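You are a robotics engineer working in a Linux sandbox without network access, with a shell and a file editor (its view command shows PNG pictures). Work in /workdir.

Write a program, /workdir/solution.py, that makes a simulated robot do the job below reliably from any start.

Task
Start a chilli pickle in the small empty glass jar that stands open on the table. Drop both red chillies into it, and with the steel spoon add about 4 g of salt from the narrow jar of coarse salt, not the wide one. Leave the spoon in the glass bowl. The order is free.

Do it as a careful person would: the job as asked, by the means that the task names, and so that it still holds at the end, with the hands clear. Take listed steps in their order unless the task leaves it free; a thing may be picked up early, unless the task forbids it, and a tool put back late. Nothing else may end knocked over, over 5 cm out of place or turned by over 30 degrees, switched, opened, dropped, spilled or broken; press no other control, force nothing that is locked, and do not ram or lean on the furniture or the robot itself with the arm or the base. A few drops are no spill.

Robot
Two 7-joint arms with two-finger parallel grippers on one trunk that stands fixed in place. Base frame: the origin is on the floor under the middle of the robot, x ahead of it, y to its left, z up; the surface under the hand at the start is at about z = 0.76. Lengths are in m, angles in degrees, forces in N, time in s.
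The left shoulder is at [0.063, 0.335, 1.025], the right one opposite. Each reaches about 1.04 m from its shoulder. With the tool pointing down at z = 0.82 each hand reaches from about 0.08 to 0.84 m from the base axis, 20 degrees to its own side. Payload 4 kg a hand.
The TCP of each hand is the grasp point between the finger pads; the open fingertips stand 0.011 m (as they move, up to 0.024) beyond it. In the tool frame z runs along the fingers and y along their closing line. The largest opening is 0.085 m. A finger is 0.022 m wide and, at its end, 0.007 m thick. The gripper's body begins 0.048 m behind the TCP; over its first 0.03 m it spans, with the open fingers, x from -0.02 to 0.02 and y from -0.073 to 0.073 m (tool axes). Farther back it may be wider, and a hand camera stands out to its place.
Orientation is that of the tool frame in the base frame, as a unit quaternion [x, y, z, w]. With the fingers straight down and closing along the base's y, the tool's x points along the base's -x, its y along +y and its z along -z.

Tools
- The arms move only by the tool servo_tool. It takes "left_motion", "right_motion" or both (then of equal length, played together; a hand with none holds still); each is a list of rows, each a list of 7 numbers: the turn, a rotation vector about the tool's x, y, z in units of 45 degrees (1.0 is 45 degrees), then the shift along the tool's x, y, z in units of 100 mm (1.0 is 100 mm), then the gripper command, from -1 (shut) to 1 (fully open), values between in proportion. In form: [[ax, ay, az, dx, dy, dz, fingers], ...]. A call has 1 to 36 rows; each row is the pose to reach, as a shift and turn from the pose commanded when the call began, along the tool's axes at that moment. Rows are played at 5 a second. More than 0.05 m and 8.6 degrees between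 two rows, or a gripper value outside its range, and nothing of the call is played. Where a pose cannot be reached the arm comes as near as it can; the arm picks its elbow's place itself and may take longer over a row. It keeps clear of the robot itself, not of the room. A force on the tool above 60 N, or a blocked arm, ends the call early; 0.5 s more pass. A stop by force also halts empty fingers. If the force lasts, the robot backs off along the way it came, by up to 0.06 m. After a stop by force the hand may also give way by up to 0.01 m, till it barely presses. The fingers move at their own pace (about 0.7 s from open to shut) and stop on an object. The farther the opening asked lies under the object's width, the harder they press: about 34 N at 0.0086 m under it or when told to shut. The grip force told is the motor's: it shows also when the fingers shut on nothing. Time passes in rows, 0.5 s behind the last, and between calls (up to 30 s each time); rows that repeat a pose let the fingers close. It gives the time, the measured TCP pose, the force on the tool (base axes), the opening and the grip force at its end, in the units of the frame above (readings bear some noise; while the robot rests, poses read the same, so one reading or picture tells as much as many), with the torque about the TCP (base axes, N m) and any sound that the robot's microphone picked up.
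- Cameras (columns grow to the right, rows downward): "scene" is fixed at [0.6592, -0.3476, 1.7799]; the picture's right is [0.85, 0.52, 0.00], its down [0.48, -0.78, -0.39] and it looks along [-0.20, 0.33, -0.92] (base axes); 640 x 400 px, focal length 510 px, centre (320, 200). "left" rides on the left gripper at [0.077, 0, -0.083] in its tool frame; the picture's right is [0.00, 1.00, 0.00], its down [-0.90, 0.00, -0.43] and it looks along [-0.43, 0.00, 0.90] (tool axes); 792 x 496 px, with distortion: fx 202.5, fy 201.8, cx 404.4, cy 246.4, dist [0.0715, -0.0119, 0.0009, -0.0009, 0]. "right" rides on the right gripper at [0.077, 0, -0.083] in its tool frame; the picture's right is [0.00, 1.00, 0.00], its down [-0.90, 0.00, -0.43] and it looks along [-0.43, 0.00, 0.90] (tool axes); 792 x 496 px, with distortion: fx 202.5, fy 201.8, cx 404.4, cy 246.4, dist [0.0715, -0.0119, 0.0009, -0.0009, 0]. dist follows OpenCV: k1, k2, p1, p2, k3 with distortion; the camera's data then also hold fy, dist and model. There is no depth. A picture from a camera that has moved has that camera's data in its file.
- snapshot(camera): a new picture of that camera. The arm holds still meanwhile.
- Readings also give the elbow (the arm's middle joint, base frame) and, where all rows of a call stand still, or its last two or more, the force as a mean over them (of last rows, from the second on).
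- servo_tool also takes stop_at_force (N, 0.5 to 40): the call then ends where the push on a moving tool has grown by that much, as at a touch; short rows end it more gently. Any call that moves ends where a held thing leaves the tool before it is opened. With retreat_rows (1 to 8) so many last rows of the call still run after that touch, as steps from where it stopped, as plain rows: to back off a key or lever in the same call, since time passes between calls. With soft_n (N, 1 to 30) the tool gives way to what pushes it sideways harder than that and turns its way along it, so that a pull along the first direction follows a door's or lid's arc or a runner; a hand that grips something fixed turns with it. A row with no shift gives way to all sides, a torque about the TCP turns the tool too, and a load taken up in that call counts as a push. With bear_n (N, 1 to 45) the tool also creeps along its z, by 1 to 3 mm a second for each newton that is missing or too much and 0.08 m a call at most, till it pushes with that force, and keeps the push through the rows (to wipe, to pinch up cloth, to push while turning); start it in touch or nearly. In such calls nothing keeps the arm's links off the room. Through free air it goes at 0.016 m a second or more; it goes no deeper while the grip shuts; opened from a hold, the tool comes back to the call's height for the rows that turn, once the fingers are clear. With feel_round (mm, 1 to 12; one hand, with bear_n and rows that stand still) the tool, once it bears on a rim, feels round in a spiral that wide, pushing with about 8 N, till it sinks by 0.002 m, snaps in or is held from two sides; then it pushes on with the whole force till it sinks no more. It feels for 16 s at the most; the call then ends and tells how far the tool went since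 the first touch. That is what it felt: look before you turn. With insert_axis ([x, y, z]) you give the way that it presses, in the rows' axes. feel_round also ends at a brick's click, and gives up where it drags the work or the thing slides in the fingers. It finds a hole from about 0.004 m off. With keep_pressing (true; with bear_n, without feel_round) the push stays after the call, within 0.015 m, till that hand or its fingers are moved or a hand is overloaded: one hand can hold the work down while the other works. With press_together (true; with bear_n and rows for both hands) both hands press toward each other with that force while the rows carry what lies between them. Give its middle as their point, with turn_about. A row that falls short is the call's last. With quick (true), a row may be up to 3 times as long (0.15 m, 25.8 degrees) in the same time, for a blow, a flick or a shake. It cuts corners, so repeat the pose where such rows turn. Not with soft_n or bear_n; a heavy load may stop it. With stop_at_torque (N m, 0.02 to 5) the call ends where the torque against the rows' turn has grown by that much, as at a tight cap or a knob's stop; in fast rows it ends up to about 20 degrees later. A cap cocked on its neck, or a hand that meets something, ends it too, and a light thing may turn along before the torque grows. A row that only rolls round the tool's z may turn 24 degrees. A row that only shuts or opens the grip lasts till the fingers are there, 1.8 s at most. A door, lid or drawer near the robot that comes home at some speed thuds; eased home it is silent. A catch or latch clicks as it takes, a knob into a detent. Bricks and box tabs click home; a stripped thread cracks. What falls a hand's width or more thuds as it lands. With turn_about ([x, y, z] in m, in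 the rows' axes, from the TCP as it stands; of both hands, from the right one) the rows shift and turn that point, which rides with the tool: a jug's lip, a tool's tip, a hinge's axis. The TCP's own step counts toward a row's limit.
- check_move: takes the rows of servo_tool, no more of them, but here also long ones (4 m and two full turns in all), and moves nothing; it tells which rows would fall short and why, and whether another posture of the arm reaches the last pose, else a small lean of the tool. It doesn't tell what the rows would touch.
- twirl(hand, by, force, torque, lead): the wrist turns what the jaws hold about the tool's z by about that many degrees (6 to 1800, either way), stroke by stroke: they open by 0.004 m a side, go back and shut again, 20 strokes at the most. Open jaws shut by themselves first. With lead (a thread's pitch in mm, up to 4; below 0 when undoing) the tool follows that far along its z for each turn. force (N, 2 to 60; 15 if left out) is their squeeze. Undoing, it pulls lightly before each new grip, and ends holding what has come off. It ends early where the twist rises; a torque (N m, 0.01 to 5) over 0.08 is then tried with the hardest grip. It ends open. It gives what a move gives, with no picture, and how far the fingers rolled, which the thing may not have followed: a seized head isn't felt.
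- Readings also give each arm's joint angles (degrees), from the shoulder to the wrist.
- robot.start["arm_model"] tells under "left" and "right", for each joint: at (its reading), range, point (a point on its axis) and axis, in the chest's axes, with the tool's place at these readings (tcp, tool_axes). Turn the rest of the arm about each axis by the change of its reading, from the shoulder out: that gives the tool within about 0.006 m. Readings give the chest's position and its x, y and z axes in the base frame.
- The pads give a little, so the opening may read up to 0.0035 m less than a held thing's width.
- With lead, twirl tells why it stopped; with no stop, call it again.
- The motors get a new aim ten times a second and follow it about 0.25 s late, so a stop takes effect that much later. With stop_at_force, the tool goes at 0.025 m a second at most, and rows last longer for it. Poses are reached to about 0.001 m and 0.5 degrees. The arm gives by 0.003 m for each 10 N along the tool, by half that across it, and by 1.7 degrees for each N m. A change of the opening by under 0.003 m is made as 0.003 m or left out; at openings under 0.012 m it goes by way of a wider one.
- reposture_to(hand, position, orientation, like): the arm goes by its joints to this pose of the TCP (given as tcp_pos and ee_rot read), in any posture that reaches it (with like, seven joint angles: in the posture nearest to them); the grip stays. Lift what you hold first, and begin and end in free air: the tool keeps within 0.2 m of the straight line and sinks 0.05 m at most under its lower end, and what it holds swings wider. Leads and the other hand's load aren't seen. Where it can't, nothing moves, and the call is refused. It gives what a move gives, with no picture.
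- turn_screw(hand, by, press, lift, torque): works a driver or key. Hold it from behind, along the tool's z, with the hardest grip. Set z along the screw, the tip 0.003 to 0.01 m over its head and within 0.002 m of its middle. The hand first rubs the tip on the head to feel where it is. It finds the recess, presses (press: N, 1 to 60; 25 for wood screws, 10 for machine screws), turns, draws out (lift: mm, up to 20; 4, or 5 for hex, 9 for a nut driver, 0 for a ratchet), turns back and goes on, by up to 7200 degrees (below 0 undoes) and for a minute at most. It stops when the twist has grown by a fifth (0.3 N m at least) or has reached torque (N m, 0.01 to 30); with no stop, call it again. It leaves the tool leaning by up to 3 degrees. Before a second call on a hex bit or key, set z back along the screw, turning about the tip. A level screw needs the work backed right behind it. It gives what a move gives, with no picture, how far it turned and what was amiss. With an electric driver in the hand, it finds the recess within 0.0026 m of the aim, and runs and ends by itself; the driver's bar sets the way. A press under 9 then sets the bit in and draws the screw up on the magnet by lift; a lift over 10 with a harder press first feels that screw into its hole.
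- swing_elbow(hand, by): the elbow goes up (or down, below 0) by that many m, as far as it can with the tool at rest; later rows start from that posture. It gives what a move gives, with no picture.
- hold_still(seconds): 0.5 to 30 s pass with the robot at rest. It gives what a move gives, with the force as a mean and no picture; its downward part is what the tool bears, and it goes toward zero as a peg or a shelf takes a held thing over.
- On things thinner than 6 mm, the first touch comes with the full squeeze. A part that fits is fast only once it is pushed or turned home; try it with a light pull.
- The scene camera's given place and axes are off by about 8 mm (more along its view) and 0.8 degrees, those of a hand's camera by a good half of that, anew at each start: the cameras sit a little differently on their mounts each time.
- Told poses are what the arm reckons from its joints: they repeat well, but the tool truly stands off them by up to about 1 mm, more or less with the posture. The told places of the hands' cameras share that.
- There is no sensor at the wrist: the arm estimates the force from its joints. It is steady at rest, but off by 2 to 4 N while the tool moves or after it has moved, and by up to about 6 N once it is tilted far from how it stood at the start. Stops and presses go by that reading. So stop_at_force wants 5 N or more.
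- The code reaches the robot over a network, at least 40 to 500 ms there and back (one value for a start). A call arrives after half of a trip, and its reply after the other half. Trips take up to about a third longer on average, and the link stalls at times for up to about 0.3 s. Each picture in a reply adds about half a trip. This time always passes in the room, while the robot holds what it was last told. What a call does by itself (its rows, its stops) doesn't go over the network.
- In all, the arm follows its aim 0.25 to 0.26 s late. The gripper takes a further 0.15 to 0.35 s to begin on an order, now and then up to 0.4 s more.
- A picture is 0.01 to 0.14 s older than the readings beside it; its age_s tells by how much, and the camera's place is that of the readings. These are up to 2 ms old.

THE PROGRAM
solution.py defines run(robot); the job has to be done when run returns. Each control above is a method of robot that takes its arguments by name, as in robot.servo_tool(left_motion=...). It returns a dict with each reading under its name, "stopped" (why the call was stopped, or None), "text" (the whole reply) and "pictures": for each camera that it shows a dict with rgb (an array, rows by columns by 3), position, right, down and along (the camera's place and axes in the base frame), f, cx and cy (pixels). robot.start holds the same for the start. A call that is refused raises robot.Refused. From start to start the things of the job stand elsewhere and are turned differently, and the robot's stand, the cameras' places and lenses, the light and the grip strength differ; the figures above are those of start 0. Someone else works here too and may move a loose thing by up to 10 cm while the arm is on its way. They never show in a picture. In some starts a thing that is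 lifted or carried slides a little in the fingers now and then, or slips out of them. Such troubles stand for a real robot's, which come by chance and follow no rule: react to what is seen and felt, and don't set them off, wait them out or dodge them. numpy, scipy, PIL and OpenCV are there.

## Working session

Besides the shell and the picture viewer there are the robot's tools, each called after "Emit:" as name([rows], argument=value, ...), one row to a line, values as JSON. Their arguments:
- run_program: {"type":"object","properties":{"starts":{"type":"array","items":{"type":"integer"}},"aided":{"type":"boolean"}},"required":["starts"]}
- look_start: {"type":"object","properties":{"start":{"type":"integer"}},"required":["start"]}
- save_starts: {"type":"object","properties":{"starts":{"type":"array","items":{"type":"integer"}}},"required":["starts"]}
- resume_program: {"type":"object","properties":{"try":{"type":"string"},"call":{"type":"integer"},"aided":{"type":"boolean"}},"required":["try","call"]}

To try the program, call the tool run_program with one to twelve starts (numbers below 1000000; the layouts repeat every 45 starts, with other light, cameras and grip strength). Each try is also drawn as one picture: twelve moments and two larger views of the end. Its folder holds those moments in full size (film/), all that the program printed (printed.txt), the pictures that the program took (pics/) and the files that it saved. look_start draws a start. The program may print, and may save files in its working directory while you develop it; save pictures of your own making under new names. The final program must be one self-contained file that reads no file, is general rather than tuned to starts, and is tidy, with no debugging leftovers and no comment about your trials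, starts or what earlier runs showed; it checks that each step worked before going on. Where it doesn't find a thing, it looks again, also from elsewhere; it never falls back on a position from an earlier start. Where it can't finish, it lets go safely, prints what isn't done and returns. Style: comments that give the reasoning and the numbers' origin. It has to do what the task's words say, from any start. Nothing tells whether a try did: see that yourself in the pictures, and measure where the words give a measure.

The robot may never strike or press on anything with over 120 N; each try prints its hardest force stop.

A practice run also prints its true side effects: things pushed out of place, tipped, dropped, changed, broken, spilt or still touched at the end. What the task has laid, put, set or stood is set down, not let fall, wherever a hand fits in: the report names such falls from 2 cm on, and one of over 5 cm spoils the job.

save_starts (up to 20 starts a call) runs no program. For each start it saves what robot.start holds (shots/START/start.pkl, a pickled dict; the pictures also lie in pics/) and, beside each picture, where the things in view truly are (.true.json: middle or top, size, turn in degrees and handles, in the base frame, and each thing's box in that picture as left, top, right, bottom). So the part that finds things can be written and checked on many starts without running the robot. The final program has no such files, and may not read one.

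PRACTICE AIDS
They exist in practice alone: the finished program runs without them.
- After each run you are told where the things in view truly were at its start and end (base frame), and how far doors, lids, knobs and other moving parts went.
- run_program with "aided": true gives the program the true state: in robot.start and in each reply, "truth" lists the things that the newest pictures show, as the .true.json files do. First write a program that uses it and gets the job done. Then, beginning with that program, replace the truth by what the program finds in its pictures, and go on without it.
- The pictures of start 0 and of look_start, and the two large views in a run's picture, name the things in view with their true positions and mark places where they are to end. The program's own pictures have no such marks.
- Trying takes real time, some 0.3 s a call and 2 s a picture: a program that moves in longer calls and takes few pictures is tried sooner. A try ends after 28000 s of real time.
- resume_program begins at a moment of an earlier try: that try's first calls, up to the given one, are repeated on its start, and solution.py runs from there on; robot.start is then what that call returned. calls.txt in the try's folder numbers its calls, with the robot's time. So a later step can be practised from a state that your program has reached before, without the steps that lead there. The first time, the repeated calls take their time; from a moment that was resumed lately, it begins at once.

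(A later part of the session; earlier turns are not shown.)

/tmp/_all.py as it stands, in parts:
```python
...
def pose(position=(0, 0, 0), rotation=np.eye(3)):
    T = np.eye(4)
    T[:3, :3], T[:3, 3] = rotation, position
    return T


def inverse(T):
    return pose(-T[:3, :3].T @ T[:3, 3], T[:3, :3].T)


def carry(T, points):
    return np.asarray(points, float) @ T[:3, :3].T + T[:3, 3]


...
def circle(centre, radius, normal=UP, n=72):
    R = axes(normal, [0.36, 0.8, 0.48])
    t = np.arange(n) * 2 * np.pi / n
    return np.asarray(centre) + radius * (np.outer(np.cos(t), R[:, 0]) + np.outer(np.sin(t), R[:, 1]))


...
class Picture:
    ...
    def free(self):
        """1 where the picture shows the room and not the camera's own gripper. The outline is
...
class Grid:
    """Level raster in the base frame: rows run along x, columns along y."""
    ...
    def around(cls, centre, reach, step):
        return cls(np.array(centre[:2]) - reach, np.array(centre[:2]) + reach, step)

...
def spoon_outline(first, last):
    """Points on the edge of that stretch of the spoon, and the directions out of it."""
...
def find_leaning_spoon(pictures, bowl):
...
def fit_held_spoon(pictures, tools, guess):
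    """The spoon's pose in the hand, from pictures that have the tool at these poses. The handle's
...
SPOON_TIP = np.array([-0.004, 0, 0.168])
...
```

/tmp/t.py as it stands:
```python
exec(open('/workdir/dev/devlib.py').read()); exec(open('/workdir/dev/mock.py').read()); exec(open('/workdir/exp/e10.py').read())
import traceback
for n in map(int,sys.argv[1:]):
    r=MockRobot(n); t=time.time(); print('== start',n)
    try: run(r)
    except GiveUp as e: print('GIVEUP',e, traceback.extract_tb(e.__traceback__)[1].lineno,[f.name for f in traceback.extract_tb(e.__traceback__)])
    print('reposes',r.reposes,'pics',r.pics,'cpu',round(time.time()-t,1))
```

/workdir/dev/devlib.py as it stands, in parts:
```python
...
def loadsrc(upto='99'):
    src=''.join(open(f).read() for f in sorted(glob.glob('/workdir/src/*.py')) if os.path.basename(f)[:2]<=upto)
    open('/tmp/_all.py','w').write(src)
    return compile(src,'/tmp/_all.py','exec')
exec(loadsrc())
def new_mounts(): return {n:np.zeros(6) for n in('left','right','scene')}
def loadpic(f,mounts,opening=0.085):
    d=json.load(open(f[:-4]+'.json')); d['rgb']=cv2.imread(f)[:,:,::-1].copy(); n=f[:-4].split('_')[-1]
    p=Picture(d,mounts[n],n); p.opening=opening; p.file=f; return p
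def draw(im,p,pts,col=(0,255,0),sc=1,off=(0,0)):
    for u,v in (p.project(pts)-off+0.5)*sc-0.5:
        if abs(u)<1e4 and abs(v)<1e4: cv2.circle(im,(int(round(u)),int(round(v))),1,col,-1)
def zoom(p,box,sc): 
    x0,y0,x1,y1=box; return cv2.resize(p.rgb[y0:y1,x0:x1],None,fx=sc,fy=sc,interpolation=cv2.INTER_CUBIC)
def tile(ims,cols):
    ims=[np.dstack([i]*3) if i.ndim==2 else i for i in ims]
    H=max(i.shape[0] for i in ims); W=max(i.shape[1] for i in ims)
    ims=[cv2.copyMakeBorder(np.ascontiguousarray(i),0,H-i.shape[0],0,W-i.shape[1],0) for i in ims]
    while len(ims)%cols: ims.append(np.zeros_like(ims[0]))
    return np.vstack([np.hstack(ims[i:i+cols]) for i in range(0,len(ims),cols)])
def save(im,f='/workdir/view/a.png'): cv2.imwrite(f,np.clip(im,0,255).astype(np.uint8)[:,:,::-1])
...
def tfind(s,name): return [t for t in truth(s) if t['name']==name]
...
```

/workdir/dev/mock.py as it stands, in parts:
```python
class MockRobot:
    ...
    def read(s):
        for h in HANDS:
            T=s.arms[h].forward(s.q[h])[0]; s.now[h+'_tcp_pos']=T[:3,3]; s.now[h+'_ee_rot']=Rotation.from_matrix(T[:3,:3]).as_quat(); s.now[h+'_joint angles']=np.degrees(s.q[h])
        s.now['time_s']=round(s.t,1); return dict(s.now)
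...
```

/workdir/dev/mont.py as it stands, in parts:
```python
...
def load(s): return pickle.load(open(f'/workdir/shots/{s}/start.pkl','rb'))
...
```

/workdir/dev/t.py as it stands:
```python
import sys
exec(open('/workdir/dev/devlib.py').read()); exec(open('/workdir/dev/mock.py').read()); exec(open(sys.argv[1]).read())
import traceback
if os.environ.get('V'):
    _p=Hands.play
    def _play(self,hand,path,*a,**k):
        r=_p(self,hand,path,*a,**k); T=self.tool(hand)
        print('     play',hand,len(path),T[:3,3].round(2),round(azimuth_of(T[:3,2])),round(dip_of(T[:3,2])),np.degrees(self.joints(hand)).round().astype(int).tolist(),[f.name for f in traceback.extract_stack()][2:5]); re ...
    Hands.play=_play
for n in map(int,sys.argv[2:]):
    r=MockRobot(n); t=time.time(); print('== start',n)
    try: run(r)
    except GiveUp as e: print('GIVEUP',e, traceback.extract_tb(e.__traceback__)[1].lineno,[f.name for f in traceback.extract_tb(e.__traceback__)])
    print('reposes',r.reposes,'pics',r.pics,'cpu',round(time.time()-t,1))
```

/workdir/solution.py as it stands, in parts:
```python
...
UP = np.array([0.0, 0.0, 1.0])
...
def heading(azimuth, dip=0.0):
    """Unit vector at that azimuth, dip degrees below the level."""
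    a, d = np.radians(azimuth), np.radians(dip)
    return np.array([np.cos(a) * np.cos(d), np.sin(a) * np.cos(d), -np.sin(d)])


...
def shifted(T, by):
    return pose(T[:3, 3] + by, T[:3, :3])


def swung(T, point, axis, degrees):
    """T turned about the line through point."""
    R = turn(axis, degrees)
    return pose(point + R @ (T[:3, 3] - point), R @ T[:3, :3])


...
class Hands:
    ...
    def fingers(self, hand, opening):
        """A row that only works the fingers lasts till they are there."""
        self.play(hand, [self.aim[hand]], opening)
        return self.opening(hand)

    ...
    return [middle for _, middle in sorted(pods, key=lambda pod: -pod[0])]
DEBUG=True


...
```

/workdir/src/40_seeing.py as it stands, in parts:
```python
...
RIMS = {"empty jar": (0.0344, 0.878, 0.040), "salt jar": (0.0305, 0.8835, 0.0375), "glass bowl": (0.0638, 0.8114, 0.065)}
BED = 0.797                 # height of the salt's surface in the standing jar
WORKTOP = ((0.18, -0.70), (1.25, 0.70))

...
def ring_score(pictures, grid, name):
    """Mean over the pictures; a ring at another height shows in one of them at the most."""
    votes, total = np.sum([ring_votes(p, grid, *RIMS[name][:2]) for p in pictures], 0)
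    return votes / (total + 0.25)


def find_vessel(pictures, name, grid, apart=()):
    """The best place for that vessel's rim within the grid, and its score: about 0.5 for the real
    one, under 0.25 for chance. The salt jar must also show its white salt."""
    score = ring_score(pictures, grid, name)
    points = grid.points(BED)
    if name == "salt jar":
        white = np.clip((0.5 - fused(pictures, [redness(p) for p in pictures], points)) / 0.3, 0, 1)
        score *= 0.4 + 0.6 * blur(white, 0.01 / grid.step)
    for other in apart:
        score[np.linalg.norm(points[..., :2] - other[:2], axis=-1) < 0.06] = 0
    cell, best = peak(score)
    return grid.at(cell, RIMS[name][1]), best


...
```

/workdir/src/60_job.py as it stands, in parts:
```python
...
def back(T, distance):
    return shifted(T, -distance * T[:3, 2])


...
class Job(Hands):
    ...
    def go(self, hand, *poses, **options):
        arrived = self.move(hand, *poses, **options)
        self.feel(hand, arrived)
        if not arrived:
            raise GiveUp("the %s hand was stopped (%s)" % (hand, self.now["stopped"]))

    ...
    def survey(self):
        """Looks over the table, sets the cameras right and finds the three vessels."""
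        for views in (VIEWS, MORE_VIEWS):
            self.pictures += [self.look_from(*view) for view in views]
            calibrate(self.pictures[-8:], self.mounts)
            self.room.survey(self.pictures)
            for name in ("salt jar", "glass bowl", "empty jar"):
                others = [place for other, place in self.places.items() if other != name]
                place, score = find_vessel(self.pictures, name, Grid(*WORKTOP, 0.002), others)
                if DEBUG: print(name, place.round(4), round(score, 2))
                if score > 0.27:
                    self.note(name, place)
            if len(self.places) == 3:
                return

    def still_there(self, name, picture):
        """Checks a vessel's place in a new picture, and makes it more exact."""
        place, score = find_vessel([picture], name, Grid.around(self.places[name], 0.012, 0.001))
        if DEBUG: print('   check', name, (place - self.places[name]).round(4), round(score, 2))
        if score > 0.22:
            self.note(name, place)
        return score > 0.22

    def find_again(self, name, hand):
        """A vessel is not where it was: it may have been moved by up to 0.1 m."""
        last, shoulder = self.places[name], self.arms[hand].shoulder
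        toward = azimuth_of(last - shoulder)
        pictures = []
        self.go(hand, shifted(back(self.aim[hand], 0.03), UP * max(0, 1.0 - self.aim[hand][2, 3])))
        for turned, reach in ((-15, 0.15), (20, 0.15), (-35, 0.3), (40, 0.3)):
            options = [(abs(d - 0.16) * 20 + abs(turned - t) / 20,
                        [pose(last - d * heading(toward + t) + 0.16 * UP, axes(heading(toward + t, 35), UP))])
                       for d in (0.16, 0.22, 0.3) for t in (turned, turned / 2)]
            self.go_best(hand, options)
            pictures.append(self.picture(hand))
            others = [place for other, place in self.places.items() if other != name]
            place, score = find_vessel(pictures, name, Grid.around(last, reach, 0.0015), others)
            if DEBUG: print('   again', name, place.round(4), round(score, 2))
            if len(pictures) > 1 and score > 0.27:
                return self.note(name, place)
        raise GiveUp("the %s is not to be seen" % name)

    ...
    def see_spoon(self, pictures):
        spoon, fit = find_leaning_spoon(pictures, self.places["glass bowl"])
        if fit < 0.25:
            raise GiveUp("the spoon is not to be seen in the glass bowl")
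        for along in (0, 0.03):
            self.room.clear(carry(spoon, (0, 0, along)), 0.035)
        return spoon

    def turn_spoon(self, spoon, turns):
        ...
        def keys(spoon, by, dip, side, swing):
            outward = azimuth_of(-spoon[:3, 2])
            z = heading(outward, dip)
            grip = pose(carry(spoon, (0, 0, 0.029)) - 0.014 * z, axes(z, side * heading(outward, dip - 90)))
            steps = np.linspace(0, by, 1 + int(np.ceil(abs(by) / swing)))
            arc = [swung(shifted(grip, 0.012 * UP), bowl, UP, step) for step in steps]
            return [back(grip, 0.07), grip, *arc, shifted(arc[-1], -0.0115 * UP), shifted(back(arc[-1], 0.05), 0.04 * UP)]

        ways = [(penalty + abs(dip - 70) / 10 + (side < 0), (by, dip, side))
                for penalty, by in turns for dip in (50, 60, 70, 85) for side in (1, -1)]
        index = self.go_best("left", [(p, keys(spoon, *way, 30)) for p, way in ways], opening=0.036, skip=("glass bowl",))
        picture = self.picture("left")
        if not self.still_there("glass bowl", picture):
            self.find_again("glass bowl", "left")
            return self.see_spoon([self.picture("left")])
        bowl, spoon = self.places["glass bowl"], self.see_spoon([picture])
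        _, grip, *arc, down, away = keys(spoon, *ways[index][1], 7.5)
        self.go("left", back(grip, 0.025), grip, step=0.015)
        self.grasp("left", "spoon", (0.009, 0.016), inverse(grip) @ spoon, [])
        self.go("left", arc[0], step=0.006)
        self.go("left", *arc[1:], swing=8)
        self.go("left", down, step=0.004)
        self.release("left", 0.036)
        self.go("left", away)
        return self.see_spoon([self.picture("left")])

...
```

Emit:
run_program(starts=[1,4,6,9], aided=true)

```text
start 1: the program crashed; ended at 109 s after 53 calls; force stops 0; side effects: none; picture: runs/010_start1/film.png
truly, at the start (base frame, m): chilli middle [0.246, -0.189, 0.763], turned -167.0 degrees; empty jar middle [0.725, -0.021, 0.819], turned 24.0 degrees; chilli middle [0.318, -0.356, 0.764], turned -32.0 degrees; spoon middle [0.683, 0.16, 0.8], turned 13.0 degrees; salt jar middle [0.791, 0.277, 0.821], turned -130.0 degrees; glass bowl middle [0.638, 0.158, 0.787], turned -90.0 degrees; turmeric slice middle [0.519, -0.097, 0.773], turned -170.0 degrees; turmeric slice middle [0.497, -0.114, 0.767], turned 50.0 degrees; turmeric slice middle [0.526, -0.122, 0.769], turned -20.0 degrees; turmeric slice middle [0.502, -0.08, 0.768], turned 120.0 degrees; turmeric slice middle [0.517, -0.1, 0.768], turned -90.0 degrees; blue saucer middle [0.515, -0.105, 0.769], turned -90.0 degrees; chilli middle [0.509, -0.203, 0.764], turned -90.0 degrees; chilli middle [0.509, -0.273, 0.763], turned -95.0 degrees; ginger slice middle [0.499, 0.019, 0.768], turned -20.0 degrees; ginger slice middle [0.527, 0.009, 0.767], turned 50.0 degrees
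truly, at the end (base frame, m): chilli middle [0.246, -0.189, 0.763], turned -167.0 degrees; empty jar middle [0.725, -0.021, 0.819], turned 24.0 degrees; chilli middle [0.318, -0.356, 0.764], turned -32.0 degrees; spoon middle [0.683, 0.16, 0.8], turned 13.0 degrees; salt jar middle [0.791, 0.277, 0.821], turned -130.0 degrees; glass bowl middle [0.638, 0.158, 0.787], turned -90.0 degrees; red pepper spike middle [0.745, -0.2, 0.77], turned -90.0 degrees; lemon wedge middle [0.521, 0.381, 0.77], turned -85.0 degrees; lemon wedge middle [0.552, 0.381, 0.771], turned -88.0 degrees; lemon wedge middle [0.582, 0.381, 0.77], turned -100.0 degrees; lemon wedge middle [0.522, 0.427, 0.77], turned -98.0 degrees; lemon wedge middle [0.553, 0.43, 0.771], turned -91.0 degrees; steel plate middle [0.54, 0.405, 0.77], turned -90.0 degrees; lemon wedge middle [0.581, 0.43, 0.77], turned -83.0 degrees; turmeric slice middle [0.526, -0.122, 0.769], turned -20.0 degrees; chopstick middle [0.85, -0.215, 0.77], turned -131.0 degrees
salt jar [0.7908 0.2761 0.8835] 0.58
glass bowl [0.6386 0.1574 0.8114] 0.48
empty jar [ 0.7249 -0.0212  0.878 ] 0.53
survey 16.1 [-2, 32, -8, 87, -8, 14, 15] [2, 23, -13, 104, -11, 6, 19] 0.0853 0.0853
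   spoon [ 6.6161  6.5493  0.0577 24.8015  0.0004] 0.52
   check glass bowl [-0.012 -0.012  0.   ] 0.0
   again glass bowl [0.6382 0.1558 0.8114] 0.45
   again glass bowl [0.6387 0.1567 0.8114] 0.48
   spoon [ 6.7569  6.2753  0.0581 23.0703 -0.0002] 0.43
   check glass bowl [-0.012 -0.012  0.   ] 0.0
   again glass bowl [0.6383 0.1559 0.8114] 0.44
   again glass bowl [0.6382 0.1567 0.8114] 0.5
   spoon [ 6.741   6.5338  0.0585 23.5921 -0.0001] 0.43
   check glass bowl [-0.012 -0.012  0.   ] 0.0
   again glass bowl [0.6382 0.1561 0.8114] 0.47
   again glass bowl [0.6384 0.1565 0.8114] 0.53
   spoon [ 6.7936  6.123   0.059  23.1703 -0.0004] 0.44
   check glass bowl [-0.012 -0.012  0.   ] 0.0
   again glass bowl [0.6384 0.1559 0.8114] 0.47
   again glass bowl [0.6385 0.1562 0.8114] 0.52
   spoon [ 6.9025  6.265   0.0592 23.5219 -0.0004] 0.44
   check glass bowl [-0.012 -0.012  0.   ] 0.0
   again glass bowl [0.6385 0.1566 0.8114] 0.49
   again glass bowl [0.6385 0.1569 0.8114] 0.52
   spoon [ 6.3809  6.6782  0.0586 23.648  -0.0001] 0.44
Traceback (most recent call last):
  File "solution.py", line 1235, in run
    J.take_spoon(spoon); status(J, 'spoon')
    ~~~~~~~~~~~~^^^^^^^
  File "solution.py", line 1112, in take_spoon
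    raise GiveUp("the spoon could not be taken")
<run_path>.GiveUp: the spoon could not be taken

start 4: the program crashed; ended at 133 s after 57 calls; force stops 0; side effects: none; picture: runs/010_start4/film.png
truly, at the start (base frame, m): chilli middle [0.252, -0.004, 0.763], turned 149.0 degrees; empty jar middle [0.664, 0.085, 0.819], turned 146.0 degrees; chilli middle [0.261, -0.267, 0.764], turned -72.0 degrees; spoon middle [0.683, 0.26, 0.8], turned 13.0 degrees; salt jar middle [0.982, 0.264, 0.821], turned -75.0 degrees; glass bowl middle [0.638, 0.258, 0.787], turned -90.0 degrees; candle middle [0.49, 0.265, 0.782], turned -90.0 degrees; chilli middle [0.509, -0.103, 0.764], turned -90.0 degrees; turmeric slice middle [0.497, -0.014, 0.767], turned 50.0 degrees; ginger slice middle [0.504, 0.147, 0.773], turned -170.0 degrees; turmeric slice middle [0.519, 0.003, 0.773], turned -170.0 degrees; ginger slice middle [0.502, 0.148, 0.768], turned -90.0 degrees; turmeric slice middle [0.526, -0.022, 0.769], turned -20.0 degrees; chilli middle [0.509, -0.173, 0.763], turned -95.0 degrees; turmeric slice middle [0.502, 0.02, 0.768], turned 120.0 degrees; blue saucer middle [0.515, -0.005, 0.769], turned -90.0 degrees
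truly, at the end (base frame, m): chilli middle [0.252, -0.004, 0.763], turned 149.0 degrees; empty jar middle [0.664, 0.085, 0.819], turned 146.0 degrees; chilli middle [0.261, -0.267, 0.764], turned -72.0 degrees; spoon middle [0.683, 0.26, 0.8], turned 13.0 degrees; salt jar middle [0.982, 0.264, 0.821], turned -75.0 degrees; glass bowl middle [0.638, 0.258, 0.787], turned -90.0 degrees; red pepper spike middle [0.745, -0.1, 0.77], turned -90.0 degrees; garlic bulb middle [0.666, -0.265, 0.771], turned 35.0 degrees; garlic bulb middle [0.692, -0.292, 0.772], turned -156.0 degrees; candle middle [0.49, 0.265, 0.782], turned -90.0 degrees; red lid middle [0.787, -0.287, 0.784], turned -82.0 degrees; garlic bulb middle [0.73, -0.285, 0.771], turned 7.0 degrees; garlic bulb middle [0.656, -0.299, 0.772], turned -127.0 degrees; garlic bulb middle [0.707, -0.315, 0.771], turned -6.0 degrees; chopstick middle [0.85, -0.115, 0.77], turned -131.0 degrees; garlic bulb middle [0.67, -0.336, 0.773], turned -95.0 degrees
salt jar [0.9805 0.2625 0.8835] 0.41
glass bowl [0.6384 0.2568 0.8114] 0.47
empty jar [0.6632 0.0845 0.878 ] 0.56
survey 17.0 [-2, 32, -8, 87, -8, 14, 16] [4, 23, -10, 104, -23, 7, 30] 0.0853 0.0853
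   spoon [ 7.0186  6.0673  0.0561 24.4485  0.0002] 0.44
   check glass bowl [-0.012 -0.012  0.   ] 0.0
   again glass bowl [0.6384 0.256  0.8114] 0.52
   again glass bowl [0.6385 0.2568 0.8114] 0.55
   spoon [ 7.0443  6.4434  0.0571 22.8014 -0.0001] 0.5
   check glass bowl [-0.012 -0.012  0.   ] 0.0
   elbow left [ 0.036 -0.275  0.136] [-68.  21. -55. 143.  47. -26.  -7.] (np.float64(0.0010151108989668418), np.float64(0.17971992991035307)) 56.7
   again glass bowl [0.6381 0.2562 0.8114] 0.52
   elbow left [-0.081 -0.075  0.019] [  16.   17.  -32.  140.  103.   54. -146.] (np.float64(0.0007024792542773952), np.float64(0.13827561362330612)) 64.1
   again glass bowl [0.6381 0.2566 0.8114] 0.56
   spoon [ 6.7513  6.5783  0.0569 23.0086 -0.0004] 0.47
   check glass bowl [-0.012 -0.012  0.   ] 0.0
   again glass bowl [0.6383 0.2561 0.8114] 0.55
   again glass bowl [0.6383 0.2567 0.8114] 0.57
   spoon [ 6.9592  6.4663  0.057  22.9375 -0.0003] 0.49
   check glass bowl [-0.012 -0.012  0.   ] 0.0
   elbow left [ 0.036 -0.271  0.131] [-64.  19. -49. 143.  51. -28. -11.] (np.float64(0.0007175983067353093), np.float64(0.16037115563473567)) 103.0
   again glass bowl [0.6382 0.2562 0.8114] 0.53
   elbow left [-0.078 -0.073  0.017] [  14.   18.  -35.  140.  103.   54. -146.] (np.float64(0.0005867206208866298), np.float64(0.31445533859146124)) 110.1
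   again glass bowl [0.6381 0.2567 0.8114] 0.56
   spoon [ 6.758   6.704   0.0565 22.4951 -0.0003] 0.48
   check glass bowl [-0.012 -0.012  0.   ] 0.0
   again glass bowl [0.6383 0.2562 0.8114] 0.54
   again glass bowl [0.6384 0.2568 0.8114] 0.55
   spoon [ 6.8555  6.2827  0.0571 22.608  -0.0004] 0.51
Traceback (most recent call last):
  File "solution.py", line 1235, in run
    J.take_spoon(spoon); status(J, 'spoon')
    ~~~~~~~~~~~~^^^^^^^
  File "solution.py", line 1112, in take_spoon
    raise GiveUp("the spoon could not be taken")
<run_path>.GiveUp: the spoon could not be taken

start 6: the program crashed; ended at 121 s after 53 calls; force stops 0; side effects: none; picture: runs/010_start6/film.png
truly, at the start (base frame, m): chilli middle [0.272, -0.059, 0.763], turned 114.0 degrees; empty jar middle [0.783, -0.034, 0.819], turned 82.0 degrees; chilli middle [0.304, -0.275, 0.764], turned 122.0 degrees; spoon middle [0.683, 0.11, 0.8], turned 13.0 degrees; salt jar middle [0.954, 0.12, 0.821], turned -77.0 degrees; glass bowl middle [0.638, 0.108, 0.787], turned -90.0 degrees; candle middle [0.49, 0.115, 0.782], turned -90.0 degrees; lemon wedge middle [0.521, 0.331, 0.77], turned -85.0 degrees; ginger slice middle [0.504, -0.003, 0.773], turned -170.0 degrees; lemon wedge middle [0.552, 0.331, 0.771], turned -88.0 degrees; ginger slice middle [0.502, -0.002, 0.768], turned -90.0 degrees; lemon wedge middle [0.582, 0.331, 0.77], turned -100.0 degrees; lemon wedge middle [0.522, 0.377, 0.77], turned -98.0 degrees; ginger slice middle [0.533, -0.01, 0.768], turned 120.0 degrees; steel plate middle [0.54, 0.355, 0.77], turned -90.0 degrees; white saucer middle [0.515, -0.02, 0.769], turned -90.0 degrees
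truly, at the end (base frame, m): chilli middle [0.272, -0.059, 0.763], turned 114.0 degrees; empty jar middle [0.783, -0.034, 0.819], turned 82.0 degrees; chilli middle [0.304, -0.275, 0.764], turned 122.0 degrees; spoon middle [0.683, 0.11, 0.8], turned 13.0 degrees; salt jar middle [0.954, 0.12, 0.821], turned -77.0 degrees; glass bowl middle [0.638, 0.108, 0.787], turned -90.0 degrees; red pepper spike middle [0.744, -0.25, 0.77], turned -90.0 degrees; lemon wedge middle [0.521, 0.331, 0.77], turned -85.0 degrees; lemon wedge middle [0.552, 0.331, 0.771], turned -88.0 degrees; lemon wedge middle [0.522, 0.377, 0.77], turned -98.0 degrees; lemon wedge middle [0.553, 0.38, 0.771], turned -91.0 degrees; lemon wedge middle [0.582, 0.331, 0.77], turned -100.0 degrees; steel plate middle [0.54, 0.355, 0.77], turned -90.0 degrees; lemon wedge middle [0.581, 0.38, 0.77], turned -83.0 degrees; turmeric slice middle [0.526, -0.172, 0.769], turned -20.0 degrees; turmeric slice middle [0.519, -0.147, 0.773], turned -170.0 degrees
salt jar [0.9556 0.12   0.8835] 0.57
glass bowl [0.6397 0.1076 0.8114] 0.52
empty jar [ 0.7849 -0.0344  0.878 ] 0.56
survey 15.5 [-2, 32, -9, 87, -7, 13, 15] [4, 23, -9, 104, -23, 6, 30] 0.0851 0.0851
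   spoon [ 6.9775  6.2125  0.0581 24.4719  0.0007] 0.54
   check glass bowl [-0.012 -0.012  0.   ] 0.0
   again glass bowl [0.6395 0.1059 0.8114] 0.5
   again glass bowl [0.6401 0.107  0.8114] 0.53
   spoon [ 7.0056  5.8161  0.0602 23.1104 -0.0004] 0.5
   check glass bowl [-0.012 -0.012  0.   ] 0.0
   again glass bowl [0.6392 0.1063 0.8114] 0.47
   again glass bowl [0.6392 0.1068 0.8114] 0.56
   spoon [ 7.1899  5.9289  0.0595 22.9514 -0.0003] 0.48
   check glass bowl [-0.012 -0.012  0.   ] 0.0
   again glass bowl [0.6392 0.1057 0.8114] 0.51
   again glass bowl [0.64   0.1071 0.8114] 0.52
   spoon [ 7.04    5.85    0.0595 22.6665 -0.0003] 0.49
   check glass bowl [-0.012 -0.012  0.   ] 0.0
   again glass bowl [0.639  0.1069 0.8114] 0.53
   again glass bowl [0.6392 0.1069 0.8114] 0.57
   spoon [ 6.9315  6.1311  0.0588 22.7542 -0.0002] 0.5
   check glass bowl [-0.012 -0.012  0.   ] 0.0
   again glass bowl [0.6394 0.1056 0.8114] 0.52
   again glass bowl [0.6398 0.1067 0.8114] 0.52
   spoon [ 7.2662  6.0239  0.0594 23.3767 -0.0002] 0.48
Traceback (most recent call last):
  File "solution.py", line 1235, in run
    J.take_spoon(spoon); status(J, 'spoon')
    ~~~~~~~~~~~~^^^^^^^
  File "solution.py", line 1112, in take_spoon
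    raise GiveUp("the spoon could not be taken")
<run_path>.GiveUp: the spoon could not be taken

start 9: the program crashed; ended at 112 s after 56 calls; force stops 0; side effects: none; picture: runs/010_start9/film.png
truly, at the start (base frame, m): chilli middle [0.29, -0.145, 0.763], turned -90.0 degrees; empty jar middle [0.819, 0.101, 0.819], turned -75.0 degrees; chilli middle [0.351, -0.072, 0.764], turned 135.0 degrees; spoon middle [0.683, 0.21, 0.8], turned 13.0 degrees; salt jar middle [0.81, 0.363, 0.821], turned 168.0 degrees; glass bowl middle [0.638, 0.208, 0.787], turned -90.0 degrees; turmeric slice middle [0.497, -0.064, 0.767], turned 50.0 degrees; turmeric slice middle [0.519, -0.047, 0.773], turned -170.0 degrees; turmeric slice middle [0.526, -0.072, 0.769], turned -20.0 degrees; chilli middle [0.509, -0.153, 0.764], turned -90.0 degrees; blue saucer middle [0.515, -0.055, 0.769], turned -90.0 degrees; turmeric slice middle [0.517, -0.05, 0.768], turned -90.0 degrees; turmeric slice middle [0.502, -0.03, 0.768], turned 120.0 degrees; chilli middle [0.509, -0.223, 0.763], turned -95.0 degrees; ginger slice middle [0.499, 0.069, 0.768], turned -20.0 degrees; ginger slice middle [0.527, 0.059, 0.767], turned 50.0 degrees
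truly, at the end (base frame, m): chilli middle [0.29, -0.145, 0.763], turned -90.0 degrees; empty jar middle [0.819, 0.101, 0.819], turned -75.0 degrees; chilli middle [0.351, -0.072, 0.764], turned 135.0 degrees; spoon middle [0.683, 0.21, 0.8], turned 13.0 degrees; salt jar middle [0.81, 0.363, 0.821], turned 168.0 degrees; glass bowl middle [0.638, 0.208, 0.787], turned -90.0 degrees; red pepper spike middle [0.745, -0.149, 0.77], turned -90.0 degrees; garlic bulb middle [0.666, -0.315, 0.771], turned 35.0 degrees; lemon wedge middle [0.521, 0.432, 0.77], turned -85.0 degrees; chopstick middle [0.85, -0.165, 0.77], turned -131.0 degrees; lemon wedge middle [0.552, 0.431, 0.771], turned -88.0 degrees; candle middle [0.49, 0.215, 0.782], turned -90.0 degrees; lemon wedge middle [0.582, 0.432, 0.77], turned -100.0 degrees; garlic bulb middle [0.692, -0.342, 0.772], turned -156.0 degrees; garlic bulb middle [0.73, -0.335, 0.771], turned 7.0 degrees; red lid middle [0.787, -0.337, 0.784], turned -82.0 degrees
salt jar [0.8098 0.3618 0.8835] 0.38
glass bowl [0.6385 0.2066 0.8114] 0.39
empty jar [0.8192 0.1004 0.878 ] 0.56
survey 15.3 [-8, 34, -18, 87, 15, 14, -4] [2, 23, -12, 104, -14, 6, 21] 0.0853 0.0853
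   spoon [ 6.8961  6.3988  0.0589 24.6361  0.0006] 0.6
   check glass bowl [-0.012 -0.012  0.   ] 0.0
   again glass bowl [0.6391 0.2061 0.8114] 0.37
   again glass bowl [0.6389 0.2061 0.8114] 0.48
   spoon [ 6.8138  6.2962  0.0599 23.5398 -0.0001] 0.54
   check glass bowl [-0.012 -0.012  0.   ] 0.0
   again glass bowl [0.639  0.2069 0.8114] 0.41
   again glass bowl [0.6389 0.2065 0.8114] 0.47
   spoon [ 6.2823  6.8986  0.0598 23.6154 -0.    ] 0.55
   check glass bowl [-0.012 -0.012  0.   ] 0.0
   elbow left [ 0.003 -0.28   0.141] [-58.  20. -49. 142.  48. -27.  -9.] (np.float64(0.0008842941674244787), np.float64(0.1262887134075328)) 65.8
   again glass bowl [0.6389 0.2069 0.8114] 0.43
   again glass bowl [0.639  0.2065 0.8114] 0.51
   spoon [ 6.827   6.4522  0.0609 23.7889  0.0002] 0.55
   elbow left [-0.022 -0.127  0.021] [-84.  10. -91. 120.  33.  23. -30.] (np.float64(0.0007874007874013129), np.float64(0.16731228368996764)) 76.1
   elbow left [-0.04  -0.111  0.036] [  6.  42. -16.  75.  27.  48. -45.] (np.float64(0.0010803958636746228), np.float64(0.20167914772306134)) 81.8
   check glass bowl [-0.012 -0.012  0.   ] 0.0
   again glass bowl [0.639  0.2065 0.8114] 0.43
   again glass bowl [0.6388 0.2062 0.8114] 0.49
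   spoon [ 6.2636  6.9219  0.0601 23.5235  0.    ] 0.54
   check glass bowl [-0.012 -0.012  0.   ] 0.0
   again glass bowl [0.6392 0.2066 0.8114] 0.44
   again glass bowl [0.6389 0.2062 0.8114] 0.5
   spoon [ 6.2447  7.0828  0.0598 23.7379 -0.    ] 0.55
Traceback (most recent call last):
  File "solution.py", line 1235, in run
    J.take_spoon(spoon); status(J, 'spoon')
    ~~~~~~~~~~~~^^^^^^^
  File "solution.py", line 1112, in take_spoon
    raise GiveUp("the spoon could not be taken")
<run_path>.GiveUp: the spoon could not be taken
```

```bash
cd /workdir && python3 - <<'E'
f='src/40_seeing.py'; s=open(f).read()
s=s.replace('''def find_vessel(pictures, name, grid, apart=()):
    """The best place for that vessel's rim within the grid, and its score: about 0.5 for the real
    one, under 0.25 for chance. The salt jar must also show its white salt."""
    score = ring_score(pictures, grid, name)
    points = grid.points(BED)
''','''def find_vessel(pictures, name, near, reach, apart=()):
    """The best place for that vessel's rim within reach of near, and its score: about 0.5 for the
    real one, under 0.25 for chance. The salt jar must also show its white salt."""
    grid = Grid.around(near, reach + RIMS[name][0] + 0.006, 0.001 if reach < 0.05 else 0.002)
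    points = grid.points(BED)
    score = ring_score(pictures, grid, name) * (np.abs(points[..., :2] - near[:2]).max(-1) <= reach)
''')
s=s.replace('''WORKTOP = ((0.18, -0.70), (1.25, 0.70))''','''WORKTOP = np.array([0.72, 0.0]), 0.6        # middle and half width of the part of the table that is in reach''')
open(f,'w').write(s)
f='src/60_job.py'; s=open(f).read()
s=s.replace('find_vessel(self.pictures, name, Grid(*WORKTOP, 0.002), others)','find_vessel(self.pictures, name, *WORKTOP, others)')
s=s.replace('find_vessel([picture], name, Grid.around(self.places[name], 0.012, 0.001))','find_vessel([picture], name, self.places[name], 0.012)')
s=s.replace('find_vessel(pictures, name, Grid.around(last, reach, 0.0015), others)','find_vessel(pictures, name, last, reach, others)')
open(f,'w').write(s)
E
ls runs/010_start1/pics | grep png | head -14 | tr '\n' ' '; cat runs/010_start1/calls.txt | head -30 | cut -c1-150
cat > /tmp/c.py <<'E'
exec(open('/workdir/dev/devlib.py').read())
ims=[]
for s in (1,4,6,9):
    P=survey(s,'010'); m={'left':P[0].mount if P[0].name=='left' else P[1].mount,'right':[p for p in P if p.name=='right'][0].mount}
    fs=[x for x in sorted(glob.glob(f'/workdir/runs/010_start{s}/pics/*.png')) if 'scene' not in x]
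    p=loadpic(fs[6],m,0.036); b=np.array(tfind(s,'glass bowl')[0]['centre'])
    pl,sc=find_vessel([p],'glass bowl',b,0.012); print(s,(pl-b).round(4),sc)
    sp,fit=find_leaning_spoon([p],pl)
    im=p.rgb.copy(); draw(im,p,circle(pl,RIMS['glass bowl'][0])); draw(im,p,carry(sp,spoon_outline(0,1)[0]),(0,0,255)); im[p.free()==0]//=2; ims.append(im)
save(tile(ims,2))
E
python3 /tmp/c.py
```

```text
000_left.png 000_right.png 000_scene.png 003_left.png 006_right.png 008_right.png 011_left.png 014_left.png 018_left.png 020_left.png 021_left.png 025_left.png 029_left.png 031_left.png 1 5.2 s servo_tool
2 5.4 s snapshot
3 10.6 s servo_tool
4 10.9 s snapshot
5 13.1 s servo_tool
6 13.4 s snapshot
7 16.1 s servo_tool
8 16.3 s snapshot
9 27.6 s servo_tool
10 27.9 s snapshot
11 29.6 s servo_tool
12 33.0 s servo_tool
13 33.2 s snapshot
14 36.6 s servo_tool
15 36.9 s snapshot
16 37.3 s snapshot
17 40.3 s servo_tool
18 43.2 s servo_tool
19 43.5 s snapshot
20 45.2 s servo_tool
21 48.5 s servo_tool
22 48.8 s snapshot
23 52.8 s servo_tool
24 53.0 s snapshot
25 53.4 s snapshot
26 57.2 s servo_tool
27 60.8 s servo_tool
28 61.1 s snapshot
29 62.8 s servo_tool
30 66.8 s servo_tool
cal 1 761 3.8
1 [-0.0018  0.002   0.0244] 0.29678598046302795
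   spoon [ 4.18500e+00  8.61300e+00  6.10000e-02  2.46144e+01 -6.00000e-04] 0.25
cal 4 705 3.8
4 [-0.0026 -0.002   0.0244] 0.2618660628795624
   spoon [ 7.06890e+00  7.08160e+00  6.30000e-02  2.53403e+01 -1.40000e-03] 0.34
cal 6 718 4.0
6 [-0.0026  0.0003  0.0244] 0.23751825094223022
   spoon [ 5.71870e+00  7.48910e+00  6.21000e-02  2.38484e+01 -7.00000e-04] 0.29
cal 9 748 4.0
9 [-0.0018 -0.0027  0.0244] 0.23144954442977905
   spoon [ 7.69690e+00  4.96230e+00  6.26000e-02  2.36071e+01 -4.00000e-04] 0.31
```

View /workdir/view/a.png

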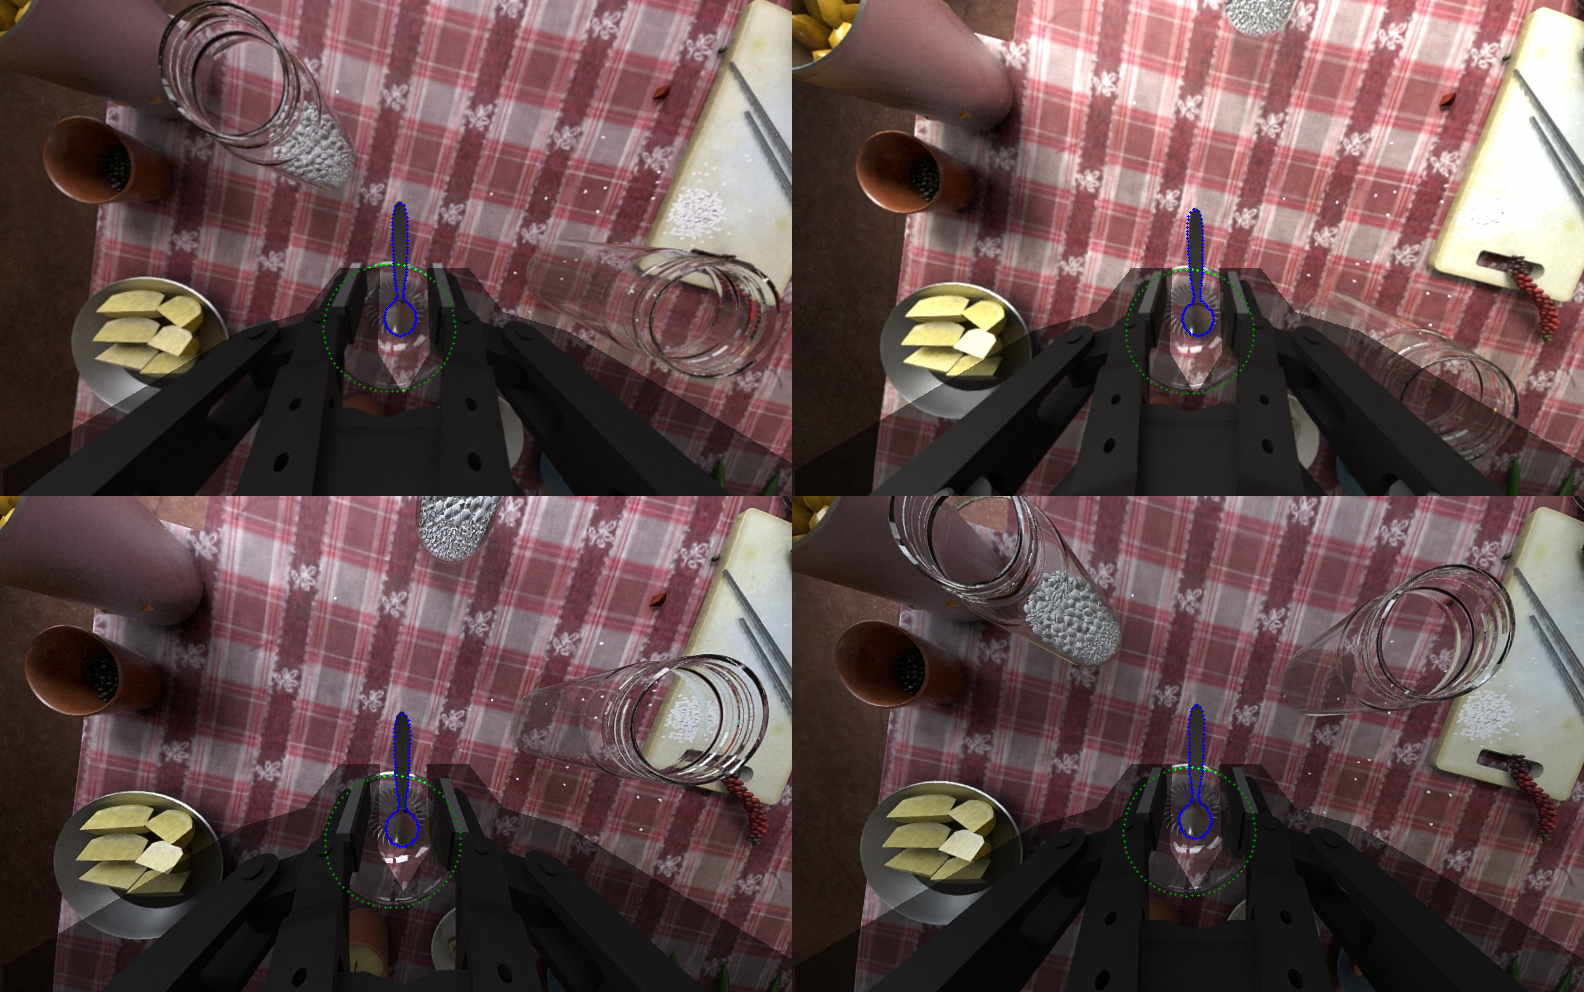

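```bash
cd /workdir && python3 - <<'E'
import re,glob
f='src/60_job.py'; s=open(f).read()
s=s.replace('''            return [back(grip, 0.07), grip, *arc,''','''            view = shifted(back(grip, 0.08), 0.02 * UP - 0.07 * heading(outward) * (side > 0))     # the bowl clear of the fingers
            return [view, back(grip, 0.06), grip, *arc,''')
s=s.replace('''        picture = self.picture("left")
        if not self.still_there("glass bowl", picture):''','''        self.fingers("left", 0.085)
        picture = self.picture("left")
        if not self.still_there("glass bowl", picture):''')
s=s.replace('''        _, grip, *arc, down, away = keys(spoon, *ways[index][1], 7.5)
        self.go("left", back(grip, 0.025), grip, step=0.015)
''','''        _, over, grip, *arc, down, away = keys(spoon, *ways[index][1], 7.5)
        self.go("left", over, opening=0.036, step=0.015)
        self.go("left", grip, step=0.015)
''')
s=s.replace('''        self.go("left", away)
        return self.see_spoon([self.picture("left")])''','''        self.go("left", away)
        return swung(spoon, bowl, UP, ways[index][1][0])''')
open(f,'w').write(s)
for f in glob.glob('src/*.py'):
    s=open(f).read(); s=s.replace('if DEBUG: print(','DEBUG(').replace('DEBUG=True\n',''); open(f,'w').write(s)
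E
cat > dev/debug.py <<'E'

def DEBUG(*a):
    np.set_printoptions(suppress=True, linewidth=200)
    with open('log.txt', 'a') as f: print(*a, file=f)
E
cat > dev/build.sh <<'E'
#!/bin/bash
# build.sh [exp file] : solution.py = src/*.py + debug + experiment
cd /workdir; cat src/*.py dev/debug.py $1 > solution.py; python3 -m py_compile solution.py && wc -l solution.py
E
sed -i 's/^exec(loadsrc())/exec(loadsrc()); np.set_printoptions(suppress=True,linewidth=200); DEBUG=print/' dev/devlib.py
python3 - <<'E'
f='/workdir/exp/e10.py'; s=open(f).read()
s=s.replace('print(','DEBUG(')
open(f,'w').write(s)
E
python3 dev/t.py exp/e10.py 1 4 6 9 2>&1 | grep -v "^survey\|^jar\|^tilted\|^scooped\|^dumped\|^count" ; dev/build.sh exp/e10.py
cat > /tmp/c.py <<'E'
exec(open('/workdir/dev/devlib.py').read())
m=pickle.load(open('dev/mount2.pkl','rb'))
ims=[]
for f in sorted(glob.glob('runs/006_start2/pics/*.png')+glob.glob('runs/007_start2/pics/*.png')):
    if 'scene' in f or '000_' in f: continue
    p=loadpic(f,m,0.036); im=cv2.resize(p.rgb,None,fx=.4,fy=.4); cv2.putText(im,f[5:8]+f[-14:],(5,15),0,.5,(0,255,0)); ims.append(im)
save(tile(ims,5))
E
python3 /tmp/c.py
```

```text
== start 1
   elbow right [-0.052  0.055  0.018] [ 22.  48. -25. 133.  -8. -65.  21.] (np.float64(0.000315920961029457), np.float64(0.03669279200167168)) 47.0
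spoon 56.0 [-11, -1, -10, 121, -1, 20, 2] [-44, 33, -20, 112, 102, -67, -39] 0.085 0.0125
   stations [0.4 0.5 0.5 0.5 0.5 0.6] [0.74 0.24 1.04] -8
   elbow right [0.028 0.133 0.028] [ -7.  61.   7.  88.  81. -86. -32.] (np.float64(0.0004588884848092562), np.float64(0.03591297932181034)) 98.9
back 167.7 [3, 45, -1, 125, 1, -60, 1] [-11, 33, 28, 113, 92, -91, -36] 0.085 0.0125
laid 186.7 [17, -2, 17, 122, 2, 20, -1] [52, 34, 17, 133, 8, -52, -12] 0.085 0.036
[] 
reposes 0 pics 30 cpu 2.8
== start 4
   elbow right [-0.047  0.031  0.022] [ 29.  49. -23. 121.  -8. -54.  21.] (np.float64(0.0018696029558348812), np.float64(0.3018174386807923)) 47.4
spoon 57.0 [-17, -1, -16, 121, -2, 20, 2] [-44, 33, -19, 111, 102, -67, -39] 0.085 0.0125
   stations [0.4 0.5 0.5 0.5 0.5 0.5] [0.74 0.24 1.04] -8
   elbow right [0.006 0.118 0.032] [ -1.  61.   1.  88.  85. -81. -31.] (np.float64(0.001324714306570569), np.float64(0.17285583383525757)) 101.3
back 170.9 [4, 56, 1, 86, 2, -32, -2] [-14, 33, 22, 113, 93, -88, -37] 0.085 0.0125
laid 190.7 [6, -2, 6, 122, 0, 20, 0] [53, 37, 11, 120, 7, -43, -10] 0.085 0.036
[] 
reposes 0 pics 30 cpu 2.9
== start 6
   elbow right [-0.046  0.172  0.06 ] [  8.  45. -10. 132.  36. -59.   4.] (np.float64(0.00023344779297132707), np.float64(0.16537231831281957)) 46.4
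spoon 54.8 [-12, -1, -12, 121, -2, 20, 2] [-33, 32, -5, 112, 99, -75, -38] 0.085 0.0125
   stations [0.2 0.2 0.2 0.2 0.3 0.3] [0.66 0.08 1.04] -23
back 165.5 [13, 55, 0, 87, 1, -33, -1] [-27, 31, 5, 112, 97, -79, -37] 0.085 0.0125
laid 184.3 [7, -2, 7, 122, 0, 20, 0] [13, 34, -2, 131, 43, -53, -10] 0.085 0.036
[] 
reposes 0 pics 30 cpu 2.9
== start 9
spoon 53.6 [-29, -1, -28, 121, -3, 20, 3] [-38, 32, -11, 112, 100, -72, -38] 0.085 0.0125
   stations [0.3 0.3 0.3 0.3 0.3 0.3] [0.74 0.24 1.04] -8
the right hand has no level way to the place
back 161.2 [-6, 46, -5, 122, 0, -57, 4] [-31, 32, -1, 112, 98, -77, -37] 0.085 0.0125
laid 181.0 [18, -2, 18, 122, 2, 20, -2] [37, 36, -7, 126, -2, -47, 5] 0.085 0.036
[] 
reposes 0 pics 29 cpu 2.7
1291 solution.py
```

View /workdir/view/a.png

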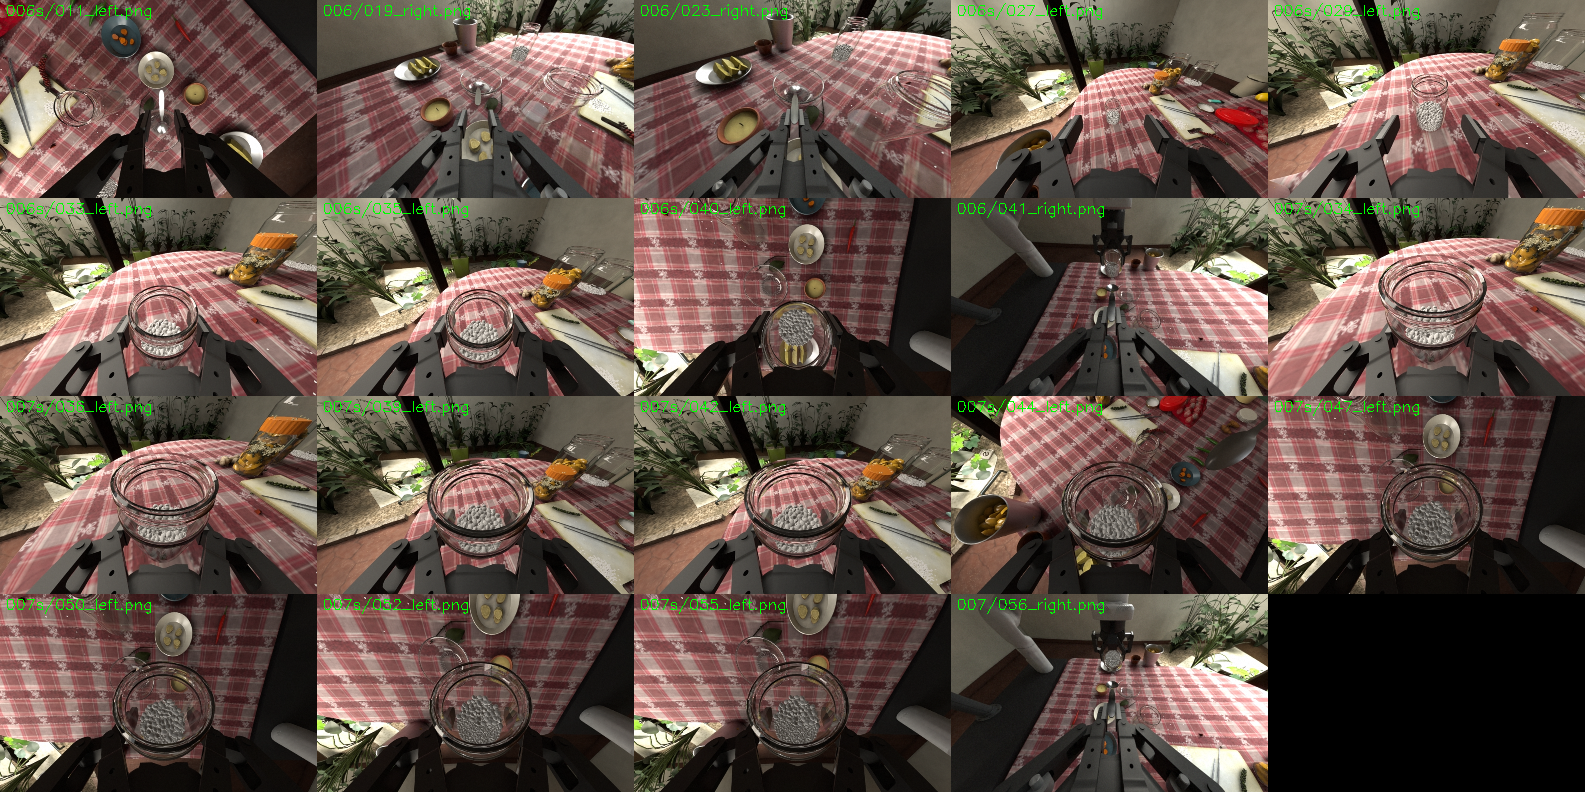

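```bash
cd /workdir && cat > /tmp/c.py <<'E'
exec(open('/workdir/dev/devlib.py').read())
m=pickle.load(open('dev/mount2.pkl','rb'))
ims=[]
def toolof(p):
    C=pose((0.077,0,-0.083),Rotation.from_matrix(np.column_stack([[0,1,0],[-.9026,0,-.4305],[-.4305,0,.9026]])).as_matrix())
    return p.told@inverse(C)
p=loadpic('runs/006_start2/pics/019_right.png',m,0.036); b=np.array(tfind(2,'glass bowl')[0]['centre'])
pl,sc=find_vessel([p],'glass bowl',b,0.012); print((pl-b).round(4),sc)
sp,fit=find_leaning_spoon([p],pl)
box=(300,140,500,300)
im=zoom(p,box,4); draw(im,p,circle(pl,RIMS['glass bowl'][0]),sc=4,off=box[:2]); draw(im,p,carry(sp,spoon_outline(0,1)[0]),(0,0,255),sc=4,off=box[:2]); ims.append(im)
p=loadpic('runs/006_start2/pics/029_left.png',m,0.085); b=np.array(tfind(2,'salt jar')[0]['centre'])
pl,sc=find_vessel([p],'salt jar',b,0.012); print((pl-b).round(4),sc)
im=zoom(p,box,4); draw(im,p,circle(pl,RIMS['salt jar'][0]),sc=4,off=box[:2]); ims.append(im)
for f in ('runs/006_start2/pics/041_right.png','runs/007_start2/pics/056_right.png'):
    p=loadpic(f,m,0.0125); T=toolof(p)
    H,fit=fit_held_spoon([p],[T],pose((0,0,0)))
    box=(350,195,460,283); im=zoom(p,box,7); draw(im,p,carry(T@H,spoon_outline(0,1)[0]),(0,255,0),sc=7,off=box[:2]); ims.append(im); print(carry(H,SPOON_TIP))
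save(tile(ims,2))
E
python3 /tmp/c.py
```

```text
[-0.0004 -0.0006  0.0244] 0.630127489566803
   spoon [216.4856   7.37     0.0607  25.0907   0.0012] 0.37
[-0.0019  0.0012  0.0625] 0.6073398590087891
   held spoon [-0.0023  0.0001  0.0012  3.4446  0.3302] 0.32
[ 0.00380567 -0.00083495  0.16917707]
   held spoon [-0.      0.0007  0.0026  1.3058  0.6221] 0.28
[-0.00019869 -0.0011423   0.17063222]
```

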